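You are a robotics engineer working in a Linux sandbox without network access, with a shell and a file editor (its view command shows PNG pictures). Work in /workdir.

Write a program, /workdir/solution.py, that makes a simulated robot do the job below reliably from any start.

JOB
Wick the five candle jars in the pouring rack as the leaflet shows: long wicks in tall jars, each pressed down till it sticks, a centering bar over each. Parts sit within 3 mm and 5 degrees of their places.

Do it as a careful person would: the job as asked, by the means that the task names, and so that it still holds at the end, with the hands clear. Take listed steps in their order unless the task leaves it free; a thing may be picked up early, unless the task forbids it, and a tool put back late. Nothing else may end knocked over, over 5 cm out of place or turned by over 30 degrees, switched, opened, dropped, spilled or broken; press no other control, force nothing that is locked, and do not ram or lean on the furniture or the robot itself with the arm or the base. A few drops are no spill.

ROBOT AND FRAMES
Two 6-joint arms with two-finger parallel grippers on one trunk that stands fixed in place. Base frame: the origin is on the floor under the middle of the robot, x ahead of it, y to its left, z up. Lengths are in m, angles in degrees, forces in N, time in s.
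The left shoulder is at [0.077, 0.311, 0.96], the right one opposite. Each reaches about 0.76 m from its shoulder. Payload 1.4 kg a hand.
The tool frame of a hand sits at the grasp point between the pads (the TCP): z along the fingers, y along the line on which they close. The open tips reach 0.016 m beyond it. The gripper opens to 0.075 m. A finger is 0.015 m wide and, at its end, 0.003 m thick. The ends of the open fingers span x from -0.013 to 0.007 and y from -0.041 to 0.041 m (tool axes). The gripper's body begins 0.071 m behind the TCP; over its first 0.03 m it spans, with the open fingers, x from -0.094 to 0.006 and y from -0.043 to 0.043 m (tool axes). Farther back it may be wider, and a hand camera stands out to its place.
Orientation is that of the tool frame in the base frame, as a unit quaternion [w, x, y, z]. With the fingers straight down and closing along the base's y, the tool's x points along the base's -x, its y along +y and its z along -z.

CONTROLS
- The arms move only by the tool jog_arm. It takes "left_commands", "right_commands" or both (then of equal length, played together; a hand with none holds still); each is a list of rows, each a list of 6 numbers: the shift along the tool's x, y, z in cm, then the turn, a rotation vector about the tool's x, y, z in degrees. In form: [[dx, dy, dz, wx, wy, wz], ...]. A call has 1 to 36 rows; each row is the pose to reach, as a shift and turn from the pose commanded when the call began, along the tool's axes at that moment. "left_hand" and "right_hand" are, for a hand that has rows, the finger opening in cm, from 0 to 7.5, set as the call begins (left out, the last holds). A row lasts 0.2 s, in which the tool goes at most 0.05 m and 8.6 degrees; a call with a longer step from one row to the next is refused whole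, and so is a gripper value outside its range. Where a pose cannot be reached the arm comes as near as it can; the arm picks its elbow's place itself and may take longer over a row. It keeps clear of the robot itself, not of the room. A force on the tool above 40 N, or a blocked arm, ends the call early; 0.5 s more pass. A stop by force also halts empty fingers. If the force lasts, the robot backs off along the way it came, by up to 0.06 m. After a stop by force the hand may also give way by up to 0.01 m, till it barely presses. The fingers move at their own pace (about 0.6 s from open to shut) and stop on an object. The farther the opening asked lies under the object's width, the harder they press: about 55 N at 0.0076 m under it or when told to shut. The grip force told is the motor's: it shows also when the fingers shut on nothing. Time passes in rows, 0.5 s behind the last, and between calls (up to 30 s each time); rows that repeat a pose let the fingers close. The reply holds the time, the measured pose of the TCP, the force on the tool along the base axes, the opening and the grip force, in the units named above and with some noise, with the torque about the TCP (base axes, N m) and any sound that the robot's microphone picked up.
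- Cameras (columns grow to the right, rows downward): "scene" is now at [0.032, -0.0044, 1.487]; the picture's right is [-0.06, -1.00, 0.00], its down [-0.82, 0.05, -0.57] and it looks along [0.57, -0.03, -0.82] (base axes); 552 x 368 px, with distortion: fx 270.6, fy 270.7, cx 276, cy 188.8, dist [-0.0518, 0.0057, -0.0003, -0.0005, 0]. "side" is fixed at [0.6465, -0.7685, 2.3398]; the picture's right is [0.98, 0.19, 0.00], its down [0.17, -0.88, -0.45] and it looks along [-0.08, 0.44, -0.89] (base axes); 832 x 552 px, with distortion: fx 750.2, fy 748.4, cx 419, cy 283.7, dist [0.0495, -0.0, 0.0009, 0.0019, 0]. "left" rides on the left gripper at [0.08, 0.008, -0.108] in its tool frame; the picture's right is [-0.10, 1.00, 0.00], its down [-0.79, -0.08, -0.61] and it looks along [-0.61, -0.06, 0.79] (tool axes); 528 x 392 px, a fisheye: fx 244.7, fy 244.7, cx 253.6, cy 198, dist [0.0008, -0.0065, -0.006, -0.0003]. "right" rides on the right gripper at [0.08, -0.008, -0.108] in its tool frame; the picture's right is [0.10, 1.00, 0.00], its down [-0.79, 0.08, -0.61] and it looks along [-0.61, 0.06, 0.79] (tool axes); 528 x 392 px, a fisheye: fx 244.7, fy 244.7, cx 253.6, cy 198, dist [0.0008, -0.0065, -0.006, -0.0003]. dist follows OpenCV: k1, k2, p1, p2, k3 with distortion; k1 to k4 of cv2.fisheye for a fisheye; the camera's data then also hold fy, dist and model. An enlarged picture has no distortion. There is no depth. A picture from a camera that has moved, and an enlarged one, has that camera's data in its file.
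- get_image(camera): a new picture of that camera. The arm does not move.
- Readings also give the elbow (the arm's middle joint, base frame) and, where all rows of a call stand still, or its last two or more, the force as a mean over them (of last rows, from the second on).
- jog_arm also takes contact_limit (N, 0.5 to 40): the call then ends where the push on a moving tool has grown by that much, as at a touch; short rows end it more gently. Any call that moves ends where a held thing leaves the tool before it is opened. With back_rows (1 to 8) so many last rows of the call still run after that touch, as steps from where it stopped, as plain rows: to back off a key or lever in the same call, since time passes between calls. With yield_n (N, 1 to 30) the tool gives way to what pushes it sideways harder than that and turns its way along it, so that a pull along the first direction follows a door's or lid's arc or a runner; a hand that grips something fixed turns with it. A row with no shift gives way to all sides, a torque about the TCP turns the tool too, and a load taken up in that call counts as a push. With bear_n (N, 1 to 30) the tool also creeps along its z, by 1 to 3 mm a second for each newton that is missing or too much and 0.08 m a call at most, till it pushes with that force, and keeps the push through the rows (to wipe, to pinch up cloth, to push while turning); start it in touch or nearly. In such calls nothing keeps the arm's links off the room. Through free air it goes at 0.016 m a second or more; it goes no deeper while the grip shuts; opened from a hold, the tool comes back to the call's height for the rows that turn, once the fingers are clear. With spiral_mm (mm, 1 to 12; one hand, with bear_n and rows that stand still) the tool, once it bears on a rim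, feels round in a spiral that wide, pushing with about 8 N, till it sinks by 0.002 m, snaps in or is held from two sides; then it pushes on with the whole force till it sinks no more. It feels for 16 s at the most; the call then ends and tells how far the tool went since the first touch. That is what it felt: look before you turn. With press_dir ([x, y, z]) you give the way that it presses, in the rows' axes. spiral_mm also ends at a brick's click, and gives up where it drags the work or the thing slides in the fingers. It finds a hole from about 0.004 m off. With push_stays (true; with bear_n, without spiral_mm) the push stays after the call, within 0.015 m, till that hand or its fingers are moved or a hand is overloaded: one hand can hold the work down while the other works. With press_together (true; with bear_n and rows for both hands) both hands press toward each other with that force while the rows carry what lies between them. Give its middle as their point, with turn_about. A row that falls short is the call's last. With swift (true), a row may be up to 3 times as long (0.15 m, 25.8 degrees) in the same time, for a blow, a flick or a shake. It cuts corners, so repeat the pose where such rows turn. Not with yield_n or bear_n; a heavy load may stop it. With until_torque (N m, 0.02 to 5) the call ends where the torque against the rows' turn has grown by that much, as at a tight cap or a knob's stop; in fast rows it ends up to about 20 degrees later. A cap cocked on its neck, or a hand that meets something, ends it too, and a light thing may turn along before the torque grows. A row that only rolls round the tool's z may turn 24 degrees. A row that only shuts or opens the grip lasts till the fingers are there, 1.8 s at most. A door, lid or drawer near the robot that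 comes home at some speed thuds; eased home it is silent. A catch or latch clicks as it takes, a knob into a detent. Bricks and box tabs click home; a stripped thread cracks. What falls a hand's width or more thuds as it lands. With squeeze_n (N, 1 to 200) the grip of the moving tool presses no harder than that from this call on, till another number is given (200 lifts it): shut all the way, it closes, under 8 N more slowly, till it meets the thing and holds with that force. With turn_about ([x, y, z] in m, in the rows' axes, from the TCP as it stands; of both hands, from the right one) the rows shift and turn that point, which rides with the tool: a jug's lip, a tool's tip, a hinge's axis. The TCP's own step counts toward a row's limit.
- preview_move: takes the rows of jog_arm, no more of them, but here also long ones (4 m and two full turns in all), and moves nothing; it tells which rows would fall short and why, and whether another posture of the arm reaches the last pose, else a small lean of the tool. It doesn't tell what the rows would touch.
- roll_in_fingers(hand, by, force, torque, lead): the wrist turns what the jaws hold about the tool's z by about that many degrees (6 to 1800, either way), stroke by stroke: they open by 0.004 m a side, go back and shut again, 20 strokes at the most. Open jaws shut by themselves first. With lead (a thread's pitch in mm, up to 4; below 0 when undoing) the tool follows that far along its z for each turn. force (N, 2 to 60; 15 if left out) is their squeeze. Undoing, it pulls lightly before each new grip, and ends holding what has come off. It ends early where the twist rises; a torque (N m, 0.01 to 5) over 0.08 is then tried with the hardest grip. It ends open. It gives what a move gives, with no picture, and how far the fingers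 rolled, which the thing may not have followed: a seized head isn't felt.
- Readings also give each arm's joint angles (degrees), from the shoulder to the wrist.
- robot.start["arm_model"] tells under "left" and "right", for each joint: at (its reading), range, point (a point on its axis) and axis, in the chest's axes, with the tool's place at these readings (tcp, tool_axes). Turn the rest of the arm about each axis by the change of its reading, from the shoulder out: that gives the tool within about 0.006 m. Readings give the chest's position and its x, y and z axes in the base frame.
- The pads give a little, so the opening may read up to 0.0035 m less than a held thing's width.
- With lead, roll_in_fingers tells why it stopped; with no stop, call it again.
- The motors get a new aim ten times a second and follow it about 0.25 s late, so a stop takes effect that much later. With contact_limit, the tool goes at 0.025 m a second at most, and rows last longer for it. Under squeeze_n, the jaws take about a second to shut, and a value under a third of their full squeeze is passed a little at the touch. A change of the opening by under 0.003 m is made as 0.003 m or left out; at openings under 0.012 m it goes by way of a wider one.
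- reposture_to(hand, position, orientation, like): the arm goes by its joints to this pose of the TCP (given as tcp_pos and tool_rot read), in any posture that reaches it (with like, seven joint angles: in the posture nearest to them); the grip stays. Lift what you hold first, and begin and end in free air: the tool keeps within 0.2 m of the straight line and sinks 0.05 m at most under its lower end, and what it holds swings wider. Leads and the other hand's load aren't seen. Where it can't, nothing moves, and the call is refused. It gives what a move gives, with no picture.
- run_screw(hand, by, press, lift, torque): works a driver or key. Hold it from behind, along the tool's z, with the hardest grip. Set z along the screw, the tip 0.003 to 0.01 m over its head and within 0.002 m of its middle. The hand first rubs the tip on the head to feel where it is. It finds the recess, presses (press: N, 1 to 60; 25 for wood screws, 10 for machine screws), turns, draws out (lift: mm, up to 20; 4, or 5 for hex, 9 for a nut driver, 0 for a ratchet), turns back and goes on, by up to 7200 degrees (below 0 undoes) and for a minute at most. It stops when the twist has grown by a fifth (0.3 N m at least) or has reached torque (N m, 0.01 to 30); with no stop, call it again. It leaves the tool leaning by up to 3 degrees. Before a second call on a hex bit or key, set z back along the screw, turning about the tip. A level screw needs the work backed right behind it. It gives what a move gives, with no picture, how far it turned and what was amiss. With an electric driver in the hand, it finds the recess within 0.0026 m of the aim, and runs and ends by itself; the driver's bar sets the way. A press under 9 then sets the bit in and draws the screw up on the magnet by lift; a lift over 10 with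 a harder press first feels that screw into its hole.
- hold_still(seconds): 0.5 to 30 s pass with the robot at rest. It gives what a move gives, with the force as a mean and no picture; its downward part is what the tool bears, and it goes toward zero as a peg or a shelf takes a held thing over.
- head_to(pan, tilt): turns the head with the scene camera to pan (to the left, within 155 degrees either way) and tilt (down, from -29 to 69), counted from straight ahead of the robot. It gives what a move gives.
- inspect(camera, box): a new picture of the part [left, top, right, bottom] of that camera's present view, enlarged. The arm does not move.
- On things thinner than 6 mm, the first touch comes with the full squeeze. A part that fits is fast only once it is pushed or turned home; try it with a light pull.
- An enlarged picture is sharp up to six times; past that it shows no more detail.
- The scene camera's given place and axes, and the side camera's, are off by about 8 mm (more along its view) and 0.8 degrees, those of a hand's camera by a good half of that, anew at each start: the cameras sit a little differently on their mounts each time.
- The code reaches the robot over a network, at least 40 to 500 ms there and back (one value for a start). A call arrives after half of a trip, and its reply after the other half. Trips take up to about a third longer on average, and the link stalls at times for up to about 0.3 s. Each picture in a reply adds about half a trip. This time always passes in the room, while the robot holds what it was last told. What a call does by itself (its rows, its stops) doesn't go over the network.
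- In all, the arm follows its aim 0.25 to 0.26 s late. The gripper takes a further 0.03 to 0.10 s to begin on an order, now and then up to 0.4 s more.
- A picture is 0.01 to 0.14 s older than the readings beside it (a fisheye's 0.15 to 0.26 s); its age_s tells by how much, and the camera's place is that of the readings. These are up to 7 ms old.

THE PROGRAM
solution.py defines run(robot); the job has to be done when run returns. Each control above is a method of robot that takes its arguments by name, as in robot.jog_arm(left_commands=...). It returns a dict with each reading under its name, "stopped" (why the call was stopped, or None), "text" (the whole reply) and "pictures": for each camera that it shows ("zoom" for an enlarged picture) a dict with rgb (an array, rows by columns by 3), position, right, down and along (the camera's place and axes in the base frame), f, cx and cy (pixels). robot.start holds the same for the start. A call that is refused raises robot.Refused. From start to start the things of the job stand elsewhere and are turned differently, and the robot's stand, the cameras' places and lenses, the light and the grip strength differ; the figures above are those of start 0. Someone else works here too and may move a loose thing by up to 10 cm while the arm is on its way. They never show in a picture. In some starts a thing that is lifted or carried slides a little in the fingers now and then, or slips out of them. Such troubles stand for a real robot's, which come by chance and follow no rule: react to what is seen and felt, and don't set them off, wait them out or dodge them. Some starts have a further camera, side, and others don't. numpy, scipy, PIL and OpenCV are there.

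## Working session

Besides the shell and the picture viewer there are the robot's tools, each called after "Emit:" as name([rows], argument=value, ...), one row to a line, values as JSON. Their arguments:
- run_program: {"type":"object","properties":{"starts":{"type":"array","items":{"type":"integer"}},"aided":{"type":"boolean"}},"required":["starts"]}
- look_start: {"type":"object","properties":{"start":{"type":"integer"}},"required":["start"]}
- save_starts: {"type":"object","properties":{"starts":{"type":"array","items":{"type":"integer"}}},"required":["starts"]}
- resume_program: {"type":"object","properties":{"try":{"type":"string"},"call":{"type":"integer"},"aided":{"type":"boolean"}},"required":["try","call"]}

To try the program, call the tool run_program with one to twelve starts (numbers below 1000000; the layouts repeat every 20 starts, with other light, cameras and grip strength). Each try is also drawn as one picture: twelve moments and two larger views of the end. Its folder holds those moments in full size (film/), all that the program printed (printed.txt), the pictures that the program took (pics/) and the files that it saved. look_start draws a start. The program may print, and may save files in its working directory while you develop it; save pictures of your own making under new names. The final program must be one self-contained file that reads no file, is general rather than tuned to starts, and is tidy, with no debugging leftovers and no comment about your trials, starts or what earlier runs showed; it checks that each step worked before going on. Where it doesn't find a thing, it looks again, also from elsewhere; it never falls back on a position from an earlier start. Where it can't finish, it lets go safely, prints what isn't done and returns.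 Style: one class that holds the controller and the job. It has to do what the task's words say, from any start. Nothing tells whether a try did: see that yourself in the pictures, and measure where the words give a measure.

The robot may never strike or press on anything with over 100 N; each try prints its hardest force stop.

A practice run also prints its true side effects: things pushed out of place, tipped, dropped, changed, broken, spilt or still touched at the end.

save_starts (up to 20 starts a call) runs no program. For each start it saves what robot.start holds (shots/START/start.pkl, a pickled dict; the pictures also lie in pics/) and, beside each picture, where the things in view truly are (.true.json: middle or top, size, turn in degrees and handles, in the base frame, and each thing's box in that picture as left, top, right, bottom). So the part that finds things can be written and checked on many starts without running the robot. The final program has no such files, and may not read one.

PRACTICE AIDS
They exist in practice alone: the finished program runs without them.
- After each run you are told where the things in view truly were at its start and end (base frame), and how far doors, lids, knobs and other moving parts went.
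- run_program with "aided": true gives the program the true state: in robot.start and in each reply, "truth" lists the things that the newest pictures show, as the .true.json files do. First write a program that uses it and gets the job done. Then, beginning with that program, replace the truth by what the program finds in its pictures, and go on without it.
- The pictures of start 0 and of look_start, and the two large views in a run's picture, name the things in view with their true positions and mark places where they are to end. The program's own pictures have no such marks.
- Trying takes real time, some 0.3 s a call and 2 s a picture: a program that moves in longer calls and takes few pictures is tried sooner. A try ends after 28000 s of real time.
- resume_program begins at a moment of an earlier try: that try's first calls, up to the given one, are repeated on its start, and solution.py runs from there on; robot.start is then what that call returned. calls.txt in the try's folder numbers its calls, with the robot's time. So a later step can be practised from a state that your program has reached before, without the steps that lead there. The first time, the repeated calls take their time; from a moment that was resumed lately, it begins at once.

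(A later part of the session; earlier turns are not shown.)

```bash
cd /workdir; grep -nE '^(NUDGE|SLIDE|FAIR_FIT|SURE_FIT|PATIENCE)' src/a_head.py; grep -nE '^(FILL|FAILURE|PRINT|END|CRASH|INJECT|  LOSE|  VERIFY|  FORGET|  CHANGED|  SEARCH_PATCH|    ENTER)' runs/026_start1631/out.txt | cut -c1-170 | sed -n 20,110p
```

```text
54:FAIR_FIT, SURE_FIT = 0.5, 0.75          # shares of a model's edges found in a picture
55:NUDGE, SLIDE = (2.5 * MM, 3 * DEG), (6 * MM, 10 * DEG)   # how far a part may move unnoticed
65:PATIENCE = 7                            # failed tries at one step of the job
177:    ENTER tall jar 0.80 (341.1 322.1 750.0) t0.2 y129.6
179:    ENTER short jar 0.79 (503.1 389.0 750.0) t0.1 y169.4
181:  SEARCH_PATCH (255.0 353.5 750.0) ['short jar', 'tall jar', 'short wick', 'tall wick', 'bar'] 0 [573s]
193:    ENTER short jar 0.69 (279.1 386.3 749.9) t0.1 y68.1
215:  VERIFY short jar [630s t222]
230:FILL jar 0 [651s t250]
340:PRINT the short jar is in place at ring 1
342:FILL jar 2 [758s t314]
376:INJECT drop short jar (388.9 324.0 850.7) t3.8 y-24.2
379:FAILURE ('jar', 2) RuntimeError('the short jar slipped out of the left hand') check_grip:1253 < f:2555 < run_legs:1390 < travel:1368 < bring:2053 < insert:2202 < fill
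380:PRINT the short jar slipped out of the left hand
386:  LOSE short jar [803s t348]
387:  FORGET short jar [803s t348]
398:  SEARCH_PATCH (390.1 324.6 750.0) ['short jar'] 1 [809s]
412:  SEARCH_PATCH (485.0 355.5 750.0) ['short jar'] 1 [836s]
423:  SEARCH_PATCH (255.0 353.5 750.0) ['short jar'] 1 [858s]
433:  SEARCH_PATCH (486.9 135.5 750.0) ['short jar'] 1 [873s]
442:  SEARCH_PATCH (256.9 133.5 750.0) ['short jar'] 1 [882s]
457:  SEARCH_PATCH (488.8 -84.5 750.0) ['short jar'] 1 [895s]
468:  SEARCH_PATCH (258.8 -86.5 750.0) ['short jar'] 1 [909s]
482:  SEARCH_PATCH (490.8 -304.5 750.0) ['short jar'] 1 [931s]
494:  SEARCH_PATCH (260.8 -306.5 750.0) ['short jar'] 1 [943s]
505:  SEARCH_PATCH (390.1 324.6 750.0) ['short jar'] 1 [962s]
515:  SEARCH_PATCH (485.0 355.5 750.0) ['short jar'] 1 [972s]
524:  SEARCH_PATCH (255.0 353.5 750.0) ['short jar'] 1 [1007s]
534:  SEARCH_PATCH (486.9 135.5 750.0) ['short jar'] 1 [1027s]
543:  SEARCH_PATCH (256.9 133.5 750.0) ['short jar'] 1 [1045s]
556:  SEARCH_PATCH (488.8 -84.5 750.0) ['short jar'] 1 [1057s]
567:  SEARCH_PATCH (258.8 -86.5 750.0) ['short jar'] 1 [1071s]
580:  SEARCH_PATCH (490.8 -304.5 750.0) ['short jar'] 1 [1082s]
590:  SEARCH_PATCH (260.8 -306.5 750.0) ['short jar'] 1 [1104s]
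602:  SEARCH_PATCH (390.1 324.6 750.0) ['short jar'] 2 [1137s]
615:  SEARCH_PATCH (485.0 355.5 750.0) ['short jar'] 2 [1173s]
627:  SEARCH_PATCH (255.0 353.5 750.0) ['short jar'] 2 [1219s]
639:  SEARCH_PATCH (486.9 135.5 750.0) ['short jar'] 2 [1251s]
648:  SEARCH_PATCH (256.9 133.5 750.0) ['short jar'] 2 [1271s]
663:  SEARCH_PATCH (488.8 -84.5 750.0) ['short jar'] 2 [1306s]
675:  SEARCH_PATCH (258.8 -86.5 750.0) ['short jar'] 2 [1345s]
689:  SEARCH_PATCH (490.8 -304.5 750.0) ['short jar'] 2 [1371s]
701:  SEARCH_PATCH (260.8 -306.5 750.0) ['short jar'] 2 [1403s]
712:PRINT a short jar was not found
713:FILL jar 2 [1428s t655]
829:PRINT the short jar is in place at ring 3
831:FILL jar 1 [1603s t722]
955:PRINT the tall jar is in place at ring 2
957:FILL jar 3 [1788s t801]
995:INJECT drop tall jar (362.9 290.2 805.5) t0.3 y171.0
998:FAILURE ('jar', 3) RuntimeError('the tall jar slipped out of the left hand') check_grip:1253 < f:2555 < run_legs:1390 < travel:1368 < bring:2053 < insert:2202 < fill:
999:PRINT the tall jar slipped out of the left hand
1005:  LOSE tall jar [1847s t839]
1006:  FORGET tall jar [1847s t839]
1017:  SEARCH_PATCH (364.3 290.3 750.0) ['tall jar'] 1 [1853s]
1026:    ENTER tall jar 0.75 (363.5 289.1 750.0) t0.0 y-159.3
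1027:FILL jar 3 [1868s t848]
1136:PRINT the tall jar is in place at ring 4
1139:  SEARCH_PATCH (260.8 -306.5 750.0) ['short jar'] 0 [1994s]
1149:  SEARCH_PATCH (490.8 -304.5 750.0) ['short jar'] 0 [2003s]
1159:  SEARCH_PATCH (488.8 -84.5 750.0) ['short jar'] 0 [2017s]
1172:  SEARCH_PATCH (258.8 -86.5 750.0) ['short jar'] 0 [2034s]
1185:  SEARCH_PATCH (256.9 133.5 750.0) ['short jar'] 0 [2040s]
1197:  SEARCH_PATCH (486.9 135.5 750.0) ['short jar'] 0 [2050s]
1206:  SEARCH_PATCH (485.0 355.5 750.0) ['short jar'] 0 [2058s]
1212:  SEARCH_PATCH (255.0 353.5 750.0) ['short jar'] 0 [2066s]
1219:  SEARCH_PATCH (260.8 -306.5 750.0) ['short jar'] 1 [2073s]
1231:  SEARCH_PATCH (490.8 -304.5 750.0) ['short jar'] 1 [2096s]
1242:  SEARCH_PATCH (488.8 -84.5 750.0) ['short jar'] 1 [2114s]
1253:  SEARCH_PATCH (258.8 -86.5 750.0) ['short jar'] 1 [2121s]
1266:  SEARCH_PATCH (256.9 133.5 750.0) ['short jar'] 1 [2130s]
1277:  SEARCH_PATCH (486.9 135.5 750.0) ['short jar'] 1 [2142s]
1286:  SEARCH_PATCH (485.0 355.5 750.0) ['short jar'] 1 [2151s]
1292:  SEARCH_PATCH (255.0 353.5 750.0) ['short jar'] 1 [2163s]
1302:  SEARCH_PATCH (260.8 -306.5 750.0) ['short jar'] 1 [2180s]
1312:  SEARCH_PATCH (490.8 -304.5 750.0) ['short jar'] 1 [2192s]
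1322:  SEARCH_PATCH (488.8 -84.5 750.0) ['short jar'] 1 [2208s]
1334:  SEARCH_PATCH (258.8 -86.5 750.0) ['short jar'] 1 [2222s]
1347:  SEARCH_PATCH (256.9 133.5 750.0) ['short jar'] 1 [2234s]
1358:  SEARCH_PATCH (486.9 135.5 750.0) ['short jar'] 1 [2245s]
1367:  SEARCH_PATCH (485.0 355.5 750.0) ['short jar'] 1 [2254s]
1376:  SEARCH_PATCH (255.0 353.5 750.0) ['short jar'] 1 [2275s]
1384:    ENTER short jar 0.54 (307.3 358.2 777.2) t92.2 y90.5
1386:  VERIFY short jar [2292s t1094]
1391:  FORGET short jar [2297s t1104]
1392:  SEARCH_PATCH (260.8 -306.5 750.0) ['short jar'] 2 [2297s]
1405:  SEARCH_PATCH (490.8 -304.5 750.0) ['short jar'] 2 [2320s]
1417:  SEARCH_PATCH (488.8 -84.5 750.0) ['short jar'] 2 [2344s]
1428:  SEARCH_PATCH (258.8 -86.5 750.0) ['short jar'] 2 [2359s]
1441:  SEARCH_PATCH (256.9 133.5 750.0) ['short jar'] 2 [2381s]
1453:  SEARCH_PATCH (486.9 135.5 750.0) ['short jar'] 2 [2405s]
1463:  SEARCH_PATCH (485.0 355.5 750.0) ['short jar'] 2 [2427s]
1470:  SEARCH_PATCH (255.0 353.5 750.0) ['short jar'] 2 [2446s]
1478:PRINT a short jar was not found
```

```bash
cd /workdir; sed -n 330,470p runs/026_start1631/out.txt | grep -v '^    jog\|^      err' | cut -c1-200
```

```text
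  TRAVEL right (431.5 -118.0 888.0) head135 lean-2 side0 [747s t299]
  PARK left [747s t299]
    view 63 right f1150 grain 0.021 call 133
      reconsider short jar (453.0 -128.3 758.0) t0.2 y141.2 ['96/0.87', '56/0.92']
  SITS short jar 0 True [0.77 0.15]
  SITS short jar 0 True [0.77 0.15]
  REGISTER short jar 0 [758s t314]
PRINT the short jar is in place at ring 1
CHECKPOINT 133 call 133
FILL jar 2 [758s t314]
  PLAN left short jar at (279.4 386.2 750.0) t0.1 y68.1 cost 0.3 width 50 tool (278.9 382.6 788.3) head83 lean5 side-0  0s
  PICK  [759s t314]
  TRAVEL left (278.9 382.6 833.3) head83 lean5 side-0 [759s t314]
    view 64 left f1089 grain 0.014 call 135
      reconsider short jar (279.4 386.2 750.0) t0.1 y68.1 ['99/0.86', '57/0.93']
      short jar: True q0.87/s4/v1.00 d (-0.1 0.1 -0.0) (-0.0 0.0 0.0) now (279.3 386.4 750.0) t0.0 y68.1
    view 65 left f945 grain 0.014 call 138
      short jar: True q0.88/s1/v1.00 d (-0.0 0.0 -0.0) (-0.0 0.0 0.0) now (279.3 386.4 750.0) t0.0 y68.1
    view 66 left f810 grain 0.016 call 140
      short jar: True q0.86/s3/v1.00 d (0.0 0.0 -0.0) (0.0 0.0 0.0) now (279.3 386.4 750.0) t0.0 y68.1
  -> pick True
  INSERT left 2 [776s t327]
  LIFT left [776s t327]
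    view 67 left f965 grain 0.016 call 144
      short jar: True q0.90/s0/v0.87 d (0.3 -0.6 -0.1) (-0.2 -0.2 0.0) now (277.0 386.2 772.6) t0.6 y68.2
  BRING short jar rise -7.8 0.0300 [780s t328]
  TRAVEL left (480.3 27.2 825.0) head-144 lean5 side-0 [780s t328]
  PARK right [780s t328]
INJECT drop short jar (388.9 324.0 850.7) t3.8 y-24.2
FAILURE ('jar', 2) RuntimeError('the short jar slipped out of the left hand') check_grip:1253 < f:2555 < run_legs:1390 < travel:1368 < bring:2053 < insert:2202 < fill:2255 < work:2353
PRINT the short jar slipped out of the left hand
CHECKPOINT 150 call 150
  BACK_OFF left [803s t347]
  TRACE_FALL [803s t348]
  LOSE short jar [803s t348]
  FORGET short jar [803s t348]
CHECK_STATION 2 [803s t348]
  CONFIRM  1 [803s t348]
  TRAVEL left (456.4 74.7 945.5) head-75 lean-20 side0 [803s t348]
    view 68 left f823 grain 0.017 call 154
  look_over left (477.8 25.5 749.8) 
      rack: True q0.72/s7/v0.52 q0.74/s1/v0.52 d (-0.1 -0.3 0.0) (-0.0 -0.0 -0.1) now (477.7 25.2 749.8) t0.1 y81.0
  -> confirm [ True]
  -> check_station True
  SEARCH_PATCH (390.1 324.6 750.0) ['short jar'] 1 [809s]
  TRAVEL left (271.9 348.1 1045.2) head-15 lean-20 side0 [809s t353]
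    view 69 left f352 grain 0.016 call 156
  look_over left (390.1 324.6 750.0) 
      rack: True q0.72/s2/v0.87 d (0.1 0.0 -0.0) (0.0 -0.0 -0.0) now (477.8 25.2 749.8) t0.1 y81.0
      short wick: True q0.82/s3/v1.00 d (-0.0 0.0 -0.0) (0.0 0.0 0.0) now (291.1 174.8 750.2) t0.1 y-15.0
      tall jar: True q0.74/s5/v1.00 d (0.0 -0.0 -0.0) (-0.0 0.0 0.0) now (233.1 180.7 749.5) t0.2 y74.0
      tall jar: True q0.62/s2/v1.00 d (0.0 0.0 0.0) (-0.0 0.0 0.0) now (341.2 322.1 750.1) t0.2 y129.6
      short jar: True q0.76/s2/v1.00 d (0.1 0.0 0.1) (-0.0 -0.0 0.0) now (503.4 388.9 750.0) t0.0 y169.4
    view 70 left f1268 grain 0.009 call 157
    view 71 left f1004 grain 0.009 call 158
    view 72 left f1358 grain 0.011 call 159
    view 73 left f1012 grain 0.010 call 160
  SEARCH_PATCH (485.0 355.5 750.0) ['short jar'] 1 [836s]
  TRAVEL left (460.4 233.3 977.0) head75 lean-30 side0 [836s t357]
    view 74 left f283 grain 0.024 call 162
  look_over left (485.0 355.5 750.0) 
      rack: True q0.72/s1/v0.19 d (-0.0 -0.0 -0.0) (-0.0 -0.0 -0.0) now (477.9 25.2 749.7) t0.1 y81.0
      tall jar: False q0.46/s7/v1.00 d (0.0 0.0 0.0) (0.0 0.0 0.0) now (341.2 322.1 750.1) t0.2 y129.6
    view 75 left f768 grain 0.012 call 163
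      tall jar: True q0.70/s4/v1.00 q0.74/s3/v1.00 d (0.0 0.0 -0.0) (0.0 -0.1 -0.0) now (341.3 322.1 750.1) t0.1 y129.6
      short jar: True q0.54/s3/v1.00 d (0.1 0.0 0.0) (0.0 0.0 -0.0) now (503.5 388.9 750.1) t0.0 y169.4
    view 76 left f1052 grain 0.009 call 164
  SEARCH_PATCH (255.0 353.5 750.0) ['short jar'] 1 [858s]
  TRAVEL left (255.2 344.5 1011.5) head30 lean-0 side0 [858s t374]
    view 77 left f274 grain 0.024 call 166
  look_over left (255.0 353.5 750.0) 
      rack: True q0.76/s1/v0.31 d (0.0 0.0 -0.0) (-0.0 -0.0 -0.0) now (477.8 25.3 749.7) t0.1 y81.0
      short wick: True q0.67/s1/v1.00 d (0.0 -0.0 0.0) (-0.0 0.0 -0.0) now (291.0 174.8 750.1) t0.1 y-15.0
      tall jar: True q0.72/s4/v1.00 d (0.0 0.0 -0.1) (0.0 0.0 0.0) now (233.0 180.7 749.5) t0.2 y74.0
      tall jar: True q0.56/s2/v1.00 d (0.0 -0.0 0.0) (-0.0 0.0 0.0) now (341.3 322.1 750.1) t0.2 y129.6
    view 78 left f1482 grain 0.014 call 167
  SEARCH_PATCH (486.9 135.5 750.0) ['short jar'] 1 [873s]
  TRAVEL left (328.5 84.9 1020.2) head15 lean-30 side0 [873s t385]
    view 79 left f347 grain 0.013 call 169
  look_over left (486.9 135.5 750.0) 
      rack: True q0.72/s1/v0.75 d (-0.0 -0.0 0.0) (0.0 0.0 -0.0) now (477.9 25.3 749.7) t0.2 y81.0
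      short wick: True q0.81/s1/v0.70 d (-0.0 -0.1 -0.0) (-0.1 0.0 0.0) now (291.4 64.8 750.0) t0.1 y172.0
      short wick: True q0.78/s1/v1.00 d (0.0 0.0 0.0) (0.0 -0.0 0.0) now (291.0 174.8 750.1) t0.1 y-15.0
      short wick: True q0.81/s2/v0.93 d (-0.0 -0.0 -0.1) (0.1 0.0 0.0) now (291.3 119.8 750.2) t0.1 y-17.5
  SEARCH_PATCH (256.9 133.5 750.0) ['short jar'] 1 [882s]
  TRAVEL left (214.4 114.0 1007.1) head15 lean-10 side0 [882s t394]
    view 80 left f302 grain 0.016 call 171
  look_over left (256.9 133.5 750.0) 
      rack: True q0.73/s1/v0.69 d (-0.0 -0.0 0.0) (0.0 -0.0 -0.0) now (477.9 25.3 749.7) t0.2 y81.0
      tall wick: True q0.68/s2/v1.00 d (0.0 0.1 -0.1) (-0.1 0.0 0.0) now (291.9 -45.4 750.1) t0.0 y155.0
      short wick: True q0.72/s6/v1.00 d (-0.0 -0.1 -0.0) (-0.1 -0.0 0.0) now (291.4 64.7 750.0) t0.2 y172.0
      tall wick: True q0.75/s2/v1.00 d (0.0 -0.0 0.0) (-0.0 0.0 0.0) now (291.8 9.7 750.0) t0.0 y155.3
      short wick: True q0.79/s1/v1.00 d (0.0 -0.0 0.0) (0.0 0.0 -0.0) now (291.0 174.8 750.1) t0.1 y-15.0
      short wick: True q0.77/s6/v1.00 d (0.0 -0.1 -0.1) (0.0 0.0 0.0) now (291.3 119.7 750.1) t0.1 y-17.5
      tall jar: True q0.54/s2/v1.00 d (-0.0 -0.0 -0.0) (-0.0 0.0 0.0) now (233.0 180.7 749.5) t0.2 y74.0
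      tall jar: False q0.46/s9/v1.00 d (0.0 0.0 0.0) (0.0 0.0 0.0) now (341.4 322.1 750.1) t0.2 y129.6
    view 81 left f1225 grain 0.008 call 172
      tall jar: True q0.62/s6/v1.00 q0.60/s3/v1.00 q0.64/s8/v1.00 d (-0.1 -0.0 0.1) (-0.1 -0.0 0.0) now (341.3 322.0 750.2) t0.1 y129.6
  SEARCH_PATCH (488.8 -84.5 750.0) ['short jar'] 1 [895s]
  TRAVEL right (480.8 -211.7 974.8) head90 lean-30 side0 [895s t400]
    view 82 right f260 grain 0.026 call 175
  look_over right (488.8 -84.5 750.0) 
      rack: True q0.65/s3/v0.84 d (0.0 0.0 -0.0) (-0.0 -0.0 -0.0) now (477.9 25.2 749.7) t0.1 y81.0
      bar: True q0.71/s2/v1.00 d (0.1 0.1 0.0) (0.0 0.0 0.0) now (423.0 -265.1 750.1) t0.1 y90.2
      bar: True q0.63/s0/v1.00 d (-0.0 -0.0 0.0) (0.0 -0.0 0.0) now (341.6 -194.3 750.1) t0.1 y98.8
      bar: True q0.74/s1/v1.00 d (-0.1 0.1 0.1) (0.0 0.0 0.0) now (520.9 -231.6 750.2) t0.1 y137.2
      tall wick: True q0.67/s3/v1.00 d (-0.0 -0.0 -0.1) (0.0 0.0 0.0) now (291.9 -45.3 749.9) t0.0 y155.0
      tall wick: True q0.66/s10/v1.00 d (0.0 -0.1 -0.1) (0.0 0.0 -0.0) now (291.9 9.7 749.9) t0.0 y155.3
  SEARCH_PATCH (258.8 -86.5 750.0) ['short jar'] 1 [909s]
  TRAVEL right (259.0 -75.3 1011.0) head-45 lean-0 side0 [909s t412]
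```

```bash
cd /workdir; sed -n 1376,1392p runs/026_start1631/out.txt | grep -v '^    jog\|^      err' | cut -c1-200; grep -n "ENTER short jar" runs/026_start1631/out.txt; cat dev/vw.py; python dev/vw.py 026_start1631 69 74 77 78
```

```text
  SEARCH_PATCH (255.0 353.5 750.0) ['short jar'] 1 [2275s]
  TRAVEL left (211.1 369.8 1007.1) head-30 lean-10 side0 [2275s t1083]
    view 201 left f268 grain 0.021 call 467
  look_over left (255.0 353.5 750.0) 
      rack: True q0.67/s1/v0.34 d (0.0 -0.0 0.0) (0.0 -0.0 -0.0) now (477.8 25.2 749.7) t0.1 y81.0
      short wick: True q0.55/s3/v0.52 d (-0.0 -0.0 -0.0) (0.0 0.0 0.0) now (291.0 174.7 750.0) t0.0 y-15.0
    view 202 left f1281 grain 0.009 call 468
    ENTER short jar 0.54 (307.3 358.2 777.2) t92.2 y90.5
    view 203 left f1368 grain 0.009 call 469
  VERIFY short jar [2292s t1094]
  TRAVEL left (259.1 425.9 933.8) head-60 lean-30 side0 [2292s t1094]
    view 204 left f597 grain 0.013 call 471
  look_over left (307.3 358.2 750.0) 
  FORGET short jar [2297s t1104]
  SEARCH_PATCH (260.8 -306.5 750.0) ['short jar'] 2 [2297s]
168:    ENTER short jar 0.79 (475.7 270.4 750.0) t0.2 y144.8
179:    ENTER short jar 0.79 (503.1 389.0 750.0) t0.1 y169.4
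193:    ENTER short jar 0.69 (279.1 386.3 749.9) t0.1 y68.1
1384:    ENTER short jar 0.54 (307.3 358.2 777.2) t92.2 y90.5
2149:    ENTER short jar 0.73 (426.0 331.2 775.0) t90.1 y-4.0
import sys;sys.path[:0]=['dev','.']
from t1 import *
def load(run,n):
    d=pickle.load(open(f'runs/{run}/views/{n:04d}.pkl','rb'));d['pic']['rgb']=cv2.imdecode(d['pic']['rgb'],1);return d
if __name__=='__main__':
    run=sys.argv[1];ims=[];raw='raw' in sys.argv
    for n in [int(a) for a in sys.argv[2:] if a!='raw']:
        d=load(run,n);im=overlay(SimpleNamespace(picture=d['pic']),[] if raw else [f for _,_,f in d['fits']],1.5)
        cv2.putText(im,f"{n} {d['hand']}",(5,25),0,.9,(255,255,0),2);ims.append(im)
    c=min(len(ims),3);k=600 if len(ims)>2 else 790;sheet(ims,'v/a.png',c,k,k)
import copy
_cache={}
def blank(run):
    if run not in _cache:_cache[run]=CandleWicker(SimpleNamespace(start=pickle.load(open(f'runs/{run}/start.pkl','rb'))))
    w=copy.copy(_cache[run]);w.parts=[];w.arms={h:copy.copy(a) for h,a in w.arms.items()};w.stations=[{} for _ in range(5)];w.looked_at=[];return w
def rebuild(run,n):
    d=load(run,n)
    w=blank(run);sn=d['snap'];w.state=sn['state'];w.covariance=sn['cov'].astype(float)
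    for k,sz,pose,par,sts,*x in sn['parts']:
        if (k,sz) not in _cache:_cache[k,sz]=new_part(k,sz)
        p=copy.copy(_cache[k,sz]);p.pose,p.parent,p.states=pose,par,sts;p.lost=False;p.play=NUDGE;p.flat=not p.grips;w.parts.append(p)
        if x:p.lost,p.play=x
        if k in('rack','board'):setattr(w,k,p)
    for p in w.parts:
        if isinstance(p.parent,int):p.parent=w.parts[p.parent]
    for h in HANDS:w.arms[h].reading,w.arms[h].opening=sn['arms'][h]
    return w,w.new_view(d['hand'],d['pic']),d
```

View /workdir/v/a.png

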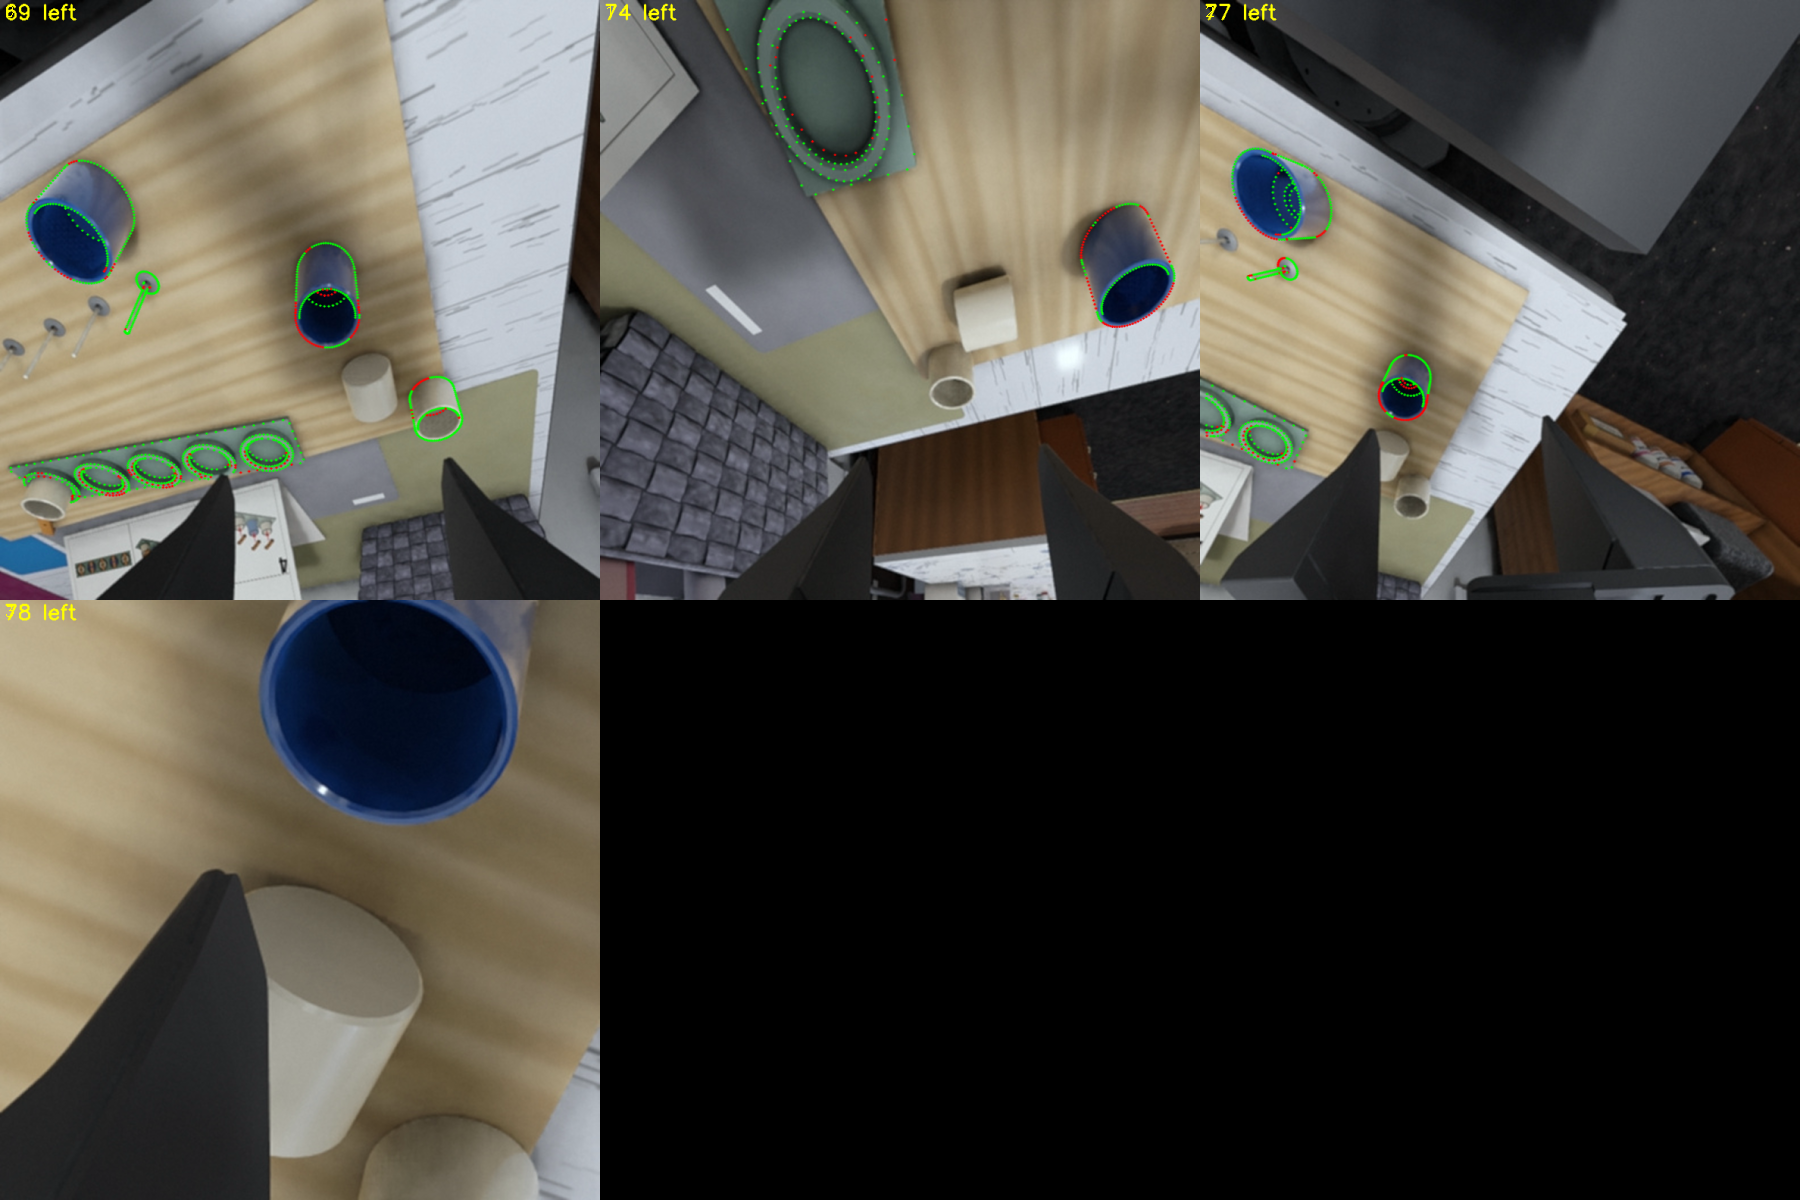

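```bash
cd /workdir; cat src/b_vision.py; grep -n "def attitudes" -A16 src/a_head.py; grep -n "def swatch_of" -A12 src/*.py; sed -n 1,30p dev/t1.py
```

```text
# ---------------------------------------------------------------- pictures

def camera_pose(picture):
    axes = np.c_[picture["right"], picture["down"], picture["along"]]
    return frame(picture["position"], Rotation.from_matrix(axes).as_matrix())


def project(picture, camera, points):
    """The pixels at which a camera at this pose sees the points."""
    x, y, z = np.moveaxis((points - camera[:3, 3]) @ camera[:3, :3], -1, 0)
    if picture.get("model") == "fisheye":
        off_axis = np.maximum(np.hypot(x, y), 1e-9)
        angle = np.arctan2(off_axis, z)
        bent = np.minimum(angle, 1.3) ** 2
        scale = angle * np.polyval([*picture["dist"][::-1], 1], bent) / off_axis
    else:
        scale = 1 / np.maximum(z, 1e-3)
    return np.stack([picture["cx"] + picture["f"] * x * scale,
                     picture["cy"] + picture["f"] * y * scale], axis=-1)


def picture_size(picture):
    return np.array(picture["rgb"].shape[1::-1])


def in_picture(picture, pixels):
    return ((pixels > 3) & (pixels < picture_size(picture) - 4)).all(-1)


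def sample(image, pixels):
    pixels = pixels.astype(np.float32)
    return cv2.remap(image, pixels[..., 0], pixels[..., 1], cv2.INTER_LINEAR,
                     borderMode=cv2.BORDER_REPLICATE)


def edge_field(image, floor):
    """Edge strength (0 to 1) times the cosine and sine of twice the edge normal's angle."""
    across = cv2.Sobel(image, cv2.CV_32F, 1, 0, scale=1 / 8)
    down = cv2.Sobel(image, cv2.CV_32F, 0, 1, scale=1 / 8)
    xx, yy, xy = (across ** 2).sum(2), (down ** 2).sum(2), (across * down).sum(2)
    return np.dstack([xx - yy, 2 * xy]) / (xx + yy + floor ** 2)[..., None]


def edge_maps(view, shrink):
    """How well an edge of each of 12 directions fits at each pixel of the shrunk picture."""
    if shrink not in view.maps:
        small, free = (cv2.resize(image, None, fx=1 / shrink, fy=1 / shrink, interpolation=cv2.INTER_AREA)
                       for image in (view.image, view.free))
        field = edge_field(small, 0.03) * free[..., None]
        field[[0, -1]] = field[:, [0, -1]] = 0
        strength = np.linalg.norm(field, axis=2)
        angles = np.arange(12) * np.pi / 6
        view.maps[shrink] = np.array([
            np.maximum(2 * (field @ np.float32([np.cos(a), np.sin(a)])) - strength, -0.3 * strength)
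            for a in angles])
    return view.maps[shrink]


def outline_scores(view, pixels, normals, shrink):
    """How well outlines lie on edges; `pixels` is indexed by point, outline and coordinate."""
    maps = edge_maps(view, shrink)
    spots = (pixels.astype(np.float32) + 0.5) / shrink - 0.5
    direction = np.round(np.arctan2(normals[:, 1], normals[:, 0]) * 12 / np.pi).astype(int) % 12
    spots[..., 1] = spots[..., 1].clip(0, maps.shape[1] - 1) + direction[:, None] * maps.shape[1]
    return cv2.remap(maps.reshape(-1, maps.shape[2]), spots, None, cv2.INTER_NEAREST).mean(0)


def square_grid(reach, pitch):
    steps = np.arange(-np.ceil(reach / pitch), np.ceil(reach / pitch) + 1) * pitch
    return np.stack(np.meshgrid(steps, steps), axis=2).reshape(-1, 2).astype(np.float32)


def best_shift(view, seen, reach, shrink):
    """The shift in the picture, up to `reach` pixels, that lays an outline best on edges."""
    every, shifts = 1 + len(seen.pixels) // 90, square_grid(min(reach, 85 * shrink), shrink)
    scores = outline_scores(view, seen.pixels[::every, None] + shifts, seen.normals[::every], shrink)
    return scores.max(), shifts[scores.argmax()]


def is_fallen_wick(part, pose):
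    """Such a wick's tab mirrors the board; it is known by the bright line of its cord."""
    return part.kind == "wick" and tilt_of(pose) > 60 * DEG


def swatch_of(part, pose):
    """The world points at which a part's colour is judged."""
    if is_fallen_wick(part, pose):
        return carry(pose, np.outer(np.linspace(0.015, part.height - 0.005, 8), UP))
    return carry(pose, part.swatch)


def off_colour(view, part, pose, pixels):
    """How far the colours at some pixels lie outside a part's range."""
    if is_fallen_wick(part, pose):
        return np.maximum(0.08 - sample(view.ridges, pixels), 0)
    warmth = sample(view.warmth, pixels)
    return np.maximum(np.maximum(part.warmth[0] - warmth, warmth - part.warmth[1]), 0)


def colour_error(view, fit):
    """How far a fit's colour is off. A tall jar's wall mirrors the bench, so only its bluest points count."""
    if len(fit.swatch) < 3:
        return 0.0
    errors = off_colour(view, fit.part, fit.pose, project(view.picture, fit.camera, fit.swatch)[None])
    return np.quantile(errors, 0.25 if fit.part.name == "tall jar" else 0.5)


def own_edges(view, fit):
    """For each edge point of a fit, how well it is found on an edge that no other part has claimed."""
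    return fit.support * sample(view.free, project(view.picture, fit.camera, fit.points)[None])[0]


def merit(view, fit):
    """How sure it is that a fit shows a part: its edges have to show in every direction."""
    found, normals = own_edges(view, fit), fit.normals
    shares = np.linalg.eigvals(np.linalg.solve(normals.T @ normals + 2 * np.eye(2), normals.T * found @ normals))
    least = min(found.mean(), shares.real.min() + 0.15)
    return least * min(1, fit.share + 0.4) - 0.002 * fit.strain - 3 * colour_error(view, fit)


def evidence(view, fit):
    """How much of a picture a fit explains; of rival fits, the right one explains most."""
    return (own_edges(view, fit) - 0.38).sum() - 0.3 * fit.strain


def edge_peaks(view, pixels, normals, reach):
    """Edges along each normal: half-pixel offsets, strengths (0 to 1) and exact offsets."""
    offsets = np.arange(-2 * reach - 3, 2 * reach + 4) / 2
    line = pixels[:, None] + offsets[:, None] * normals[:, None]
    along = normals[:, None, ::-1] * [1, -1]
    profile = sum(sample(view.image, line + k * along) for k in (-3, -1.5, 0, 1.5, 3)) / 5
    slope = np.linalg.norm(profile[:, 3:] - profile[:, :-3], axis=2) / 1.5
    before, here, after = slope[:, :-2], slope[:, 1:-1], slope[:, 2:]
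    offsets = offsets[1:-4] + 0.75
    strength = np.where((here >= before) & (here > after), here ** 2 / (here ** 2 + view.grain ** 2), 0)
    exact = offsets + 0.25 * (before - after) / np.minimum(before - 2 * here + after, -1e-9)
    return offsets, strength, np.where(strength > 0, exact, offsets)


def settle(peaks, slopes, noise, prior, pull, starts, widths):
    """Pull trial twists onto the nearest edges, ever more sharply; return the best.

    `slopes` tells how each edge point moves along its normal with a twist. Also returns
    each point's edge offset and its support (0 to 1) at the best twist.
    """
    offsets, strength, exact = peaks
    points, twists = np.arange(len(slopes)), starts
    products = (slopes[:, :, None] * slopes[:, None, :]).reshape(-1, 36)

    def lookup(table):
        index = np.round((twists @ slopes.T - offsets[0]) * 2).astype(int)
        return table[points, np.clip(index, 0, len(offsets) - 1)]

    for width in widths:
        mass, moment = (gaussian_filter1d(table, 2 * width, axis=1, mode="constant") * 5 * width
                        for table in (strength, strength * exact))
        target, support = moment / np.maximum(mass, 1e-9), np.minimum(mass, 1)
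        for _ in range(3):
            weight = lookup(support) / (noise ** 2 + 2 * max(width - widths[-1], 0) ** 2)
            normal = (weight @ products).reshape(-1, 6, 6) + prior
            right = (weight * lookup(target)) @ slopes + prior @ pull
            twists = np.linalg.solve(normal, right[..., None])[..., 0]
    strain = (((twists - pull) @ prior) * (twists - pull)).sum(1)
    best = np.argmax(lookup(support).mean(1) - 0.004 * strain)
    return twists[best], lookup(target)[best], lookup(support)[best]


465:def attitudes(kind, fallen):
466-    """The ways in which a part may stand, or lie if `fallen`: rolls about its x axis and yaws to try."""
467-    standing, lying = {
468-        "jar": ([(0, [0]), (18, range(0, 360, 36))], [(90, range(0, 360, 15)), (180, [0])]),
469-        "wick": ([(0, [0])], [(95, range(0, 360, 4))]),
470-        "bar": ([(0, range(0, 180, 6)), (180, range(0, 180, 6))], [(90, range(0, 360, 6))])}[kind]
471-    return standing + lying * fallen
472-
473-
474-def resting(part, attitude, spot):
475-    """The pose of a part, turned as `attitude`, that lies on a level top with its middle over `spot`."""
476-    lowest = (part.skin @ attitude.T)[:, 2].min()
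477-    return frame(spot - UP * lowest - attitude[:, 2] * [1, 1, 0] * part.height / 2, attitude)
478-
479-
480-def settled(part, pose):
481-    """The pose into which a part tips when it is let go on the board in this one."""
src/b_vision.py:85:def swatch_of(part, pose):
src/b_vision.py-86-    """The world points at which a part's colour is judged."""
src/b_vision.py-87-    if is_fallen_wick(part, pose):
src/b_vision.py-88-        return carry(pose, np.outer(np.linspace(0.015, part.height - 0.005, 8), UP))
src/b_vision.py-89-    return carry(pose, part.swatch)
src/b_vision.py-90-
src/b_vision.py-91-
src/b_vision.py-92-def off_colour(view, part, pose, pixels):
src/b_vision.py-93-    """How far the colours at some pixels lie outside a part's range."""
src/b_vision.py-94-    if is_fallen_wick(part, pose):
src/b_vision.py-95-        return np.maximum(0.08 - sample(view.ridges, pixels), 0)
src/b_vision.py-96-    warmth = sample(view.warmth, pixels)
src/b_vision.py-97-    return np.maximum(np.maximum(part.warmth[0] - warmth, warmth - part.warmth[1]), 0)
import sys,pickle,time;sys.path[:0]=['dev','.']
import main as m;from main import *;from sheet import sheet
np.set_printoptions(precision=2,suppress=True,linewidth=200)
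def overlay(view,fits,k=1.5):
    im=cv2.resize(view.picture['rgb'],None,fx=k,fy=k,interpolation=cv2.INTER_CUBIC)
    for f in fits:
        if f is None: continue
        for x,s in zip(project(view.picture,f.camera,f.points),f.support):
            cv2.circle(im,tuple(int(a) for a in np.round(((x+.5)*k-.5)*8)),8,(0,255,0) if s>.4 else (255,0,0),-1,cv2.LINE_AA,3)
    return im
def part_of(t):
    n=t['name'];kind=n.split()[-1];size={'short':'short','tall':'tall','long':'tall'}.get(n.split()[0]);p=new_part(kind,size)
    return p,level_frame([*t['centre'][:2],round(t['foot_top_z'][0]/.011-.18)*.011+.002],t['yaw']*DEG)
def feed(w,l):
    w.reply=l['read']
    for h in HANDS:w.arms[h].opening=l['read'][h+'_width'];w.note_motion(h,w.reading(h))
    return w.new_view(l['h'],l['pic'])
if __name__=='__main__':
  ims=[]
  for run in('005_start1','005_start9','005_start14'):
    st=pickle.load(open(f'runs/{run}/start.pkl','rb'));L=pickle.load(open(f'runs/{run}/log.pkl','rb'))
    w=CandleWicker(SimpleNamespace(start=st))
    a=w.arms['right'];q=np.array([[.3,.4,1.2,.9,1.2,-1.]]);print(backward(a,forward(a,q[0])[0][None]))
    for t in st['truth']:
        if t['tilt']==0:p,T=part_of(t);w.add_part(p,T,[MM,MM,.1*MM,.1*DEG,.1*DEG,.5*DEG])
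    rack=[p for p in w.parts if p.kind=='rack'][0];out=[];t0=time.time()
    for l in L:
        v=feed(w,l)
        if l['tag']=='finger':
            f=w.fit_known(v,l['h'],SimpleNamespace(kind='fingers',edges=np.vstack(finger_edges(l['read'][l['h']+'_width']))));w.absorb(l['h'],l['h'],f)
```

```bash
cd /workdir; grep -nE "look_over left \((390|485|255\.0|486)" -B1 runs/026_start1631/out.txt | grep -v '^--' | cut -c1-120 | paste - - | awk '{$1="";print}' | cut -c1-140; ls dev
```

```text
 view 40 left f338 grain 0.021 call 73 162: look_over left (486.9 135.5 750.0)
 view 42 left f350 grain 0.015 call 76 173: look_over left (485.0 355.5 750.0)
 view 46 left f289 grain 0.027 call 81 185: look_over left (255.0 353.5 750.0)
 view 69 left f352 grain 0.016 call 156 402: look_over left (390.1 324.6 750.0)
 view 74 left f283 grain 0.024 call 162 416: look_over left (485.0 355.5 750.0)
 view 77 left f274 grain 0.024 call 166 427: look_over left (255.0 353.5 750.0)
 view 79 left f347 grain 0.013 call 169 437: look_over left (486.9 135.5 750.0)
 view 88 left f293 grain 0.027 call 187 509: look_over left (390.1 324.6 750.0)
 view 89 left f277 grain 0.022 call 190 519: look_over left (485.0 355.5 750.0)
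 view 91 left f255 grain 0.024 call 193 528: look_over left (255.0 353.5 750.0)
 view 93 left f355 grain 0.014 call 196 538: look_over left (486.9 135.5 750.0)
 view 101 left f294 grain 0.020 call 210 606: look_over left (390.1 324.6 750.0)
 view 105 left f332 grain 0.018 call 215 619: look_over left (485.0 355.5 750.0)
 view 110 left f266 grain 0.028 call 221 631: look_over left (255.0 353.5 750.0)
 view 113 left f267 grain 0.020 call 225 643: look_over left (486.9 135.5 750.0)
 view 173 left f344 grain 0.019 call 421 1201: look_over left (486.9 135.5 750.0)
 view 174 left f338 grain 0.016 call 423 1210: look_over left (485.0 355.5 750.0)
 view 175 left f292 grain 0.026 call 425 1216: look_over left (255.0 353.5 750.0)
 view 184 left f330 grain 0.011 call 440 1281: look_over left (486.9 135.5 750.0)
 view 185 left f262 grain 0.024 call 442 1290: look_over left (485.0 355.5 750.0)
 view 186 left f292 grain 0.021 call 444 1296: look_over left (255.0 353.5 750.0)
 view 196 left f279 grain 0.020 call 460 1362: look_over left (486.9 135.5 750.0)
 view 197 left f264 grain 0.020 call 462 1371: look_over left (485.0 355.5 750.0)
 view 201 left f268 grain 0.021 call 467 1380: look_over left (255.0 353.5 750.0)
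 view 214 left f288 grain 0.020 call 489 1457: look_over left (486.9 135.5 750.0)
 view 216 left f264 grain 0.021 call 492 1467: look_over left (485.0 355.5 750.0)
 view 218 left f262 grain 0.027 call 495 1474: look_over left (255.0 353.5 750.0)
 view 269 left f356 grain 0.010 call 697 2001: look_over left (486.9 135.5 750.0)
 view 270 left f334 grain 0.017 call 699 2008: look_over left (485.0 355.5 750.0)
 view 271 left f304 grain 0.023 call 701 2014: look_over left (255.0 353.5 750.0)
 view 279 left f280 grain 0.018 call 719 2070: look_over left (486.9 135.5 750.0)
 view 280 left f270 grain 0.024 call 721 2077: look_over left (485.0 355.5 750.0)
 view 281 left f316 grain 0.023 call 723 2083: look_over left (255.0 353.5 750.0)
 view 289 left f334 grain 0.018 call 740 2139: look_over left (486.9 135.5 750.0)
 view 290 left f254 grain 0.014 call 742 2146: look_over left (485.0 355.5 750.0)
005_start1.pkl
005_start14.pkl
005_start9.pkl
base.py
board_new_0.pkl
board_new_1.pkl
board_old_0.pkl
board_old_1.pkl
cal.pkl
ck.py
cmp.py
crops.py
dev_layouts.py
e1.py
e2.py
e3.py
ed.py
edit.py
f1.py
f2.py
f3.py
f4.py
f5.py
f6.py
fitc.py
g1.py
h1.py
h2.py
h3.py
h4.py
h5.py
h6.py
h7.py
kin.py
lag2.py
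lags.py
log.py
mk.sh
names.py
pz.py
reach.py
res.sh
sheet.py
solution_022.py
t1.py
t10.py
t11.py
t12.py
t13.py
t14.py
t15.py
t16.py
t17.py
t18.py
t19.py
t2.py
t20.py
t21.py
t22.py
t23.py
t24.py
t25.py
t25b.py
t3.py
t30.py
t31.py
t32.py
t33.py
t34.py
t35.py
t36.py
t37.py
t38.py
t39.py
t4.py
t40.py
t41.py
t42.py
t43.py
t44.py
t5.py
t6.py
t60.py
t61.py
t62.py
t7.py
t8.py
t9.py
tiles.py
tr.py
vw.py
vws.py
vx.py
vz.py
```

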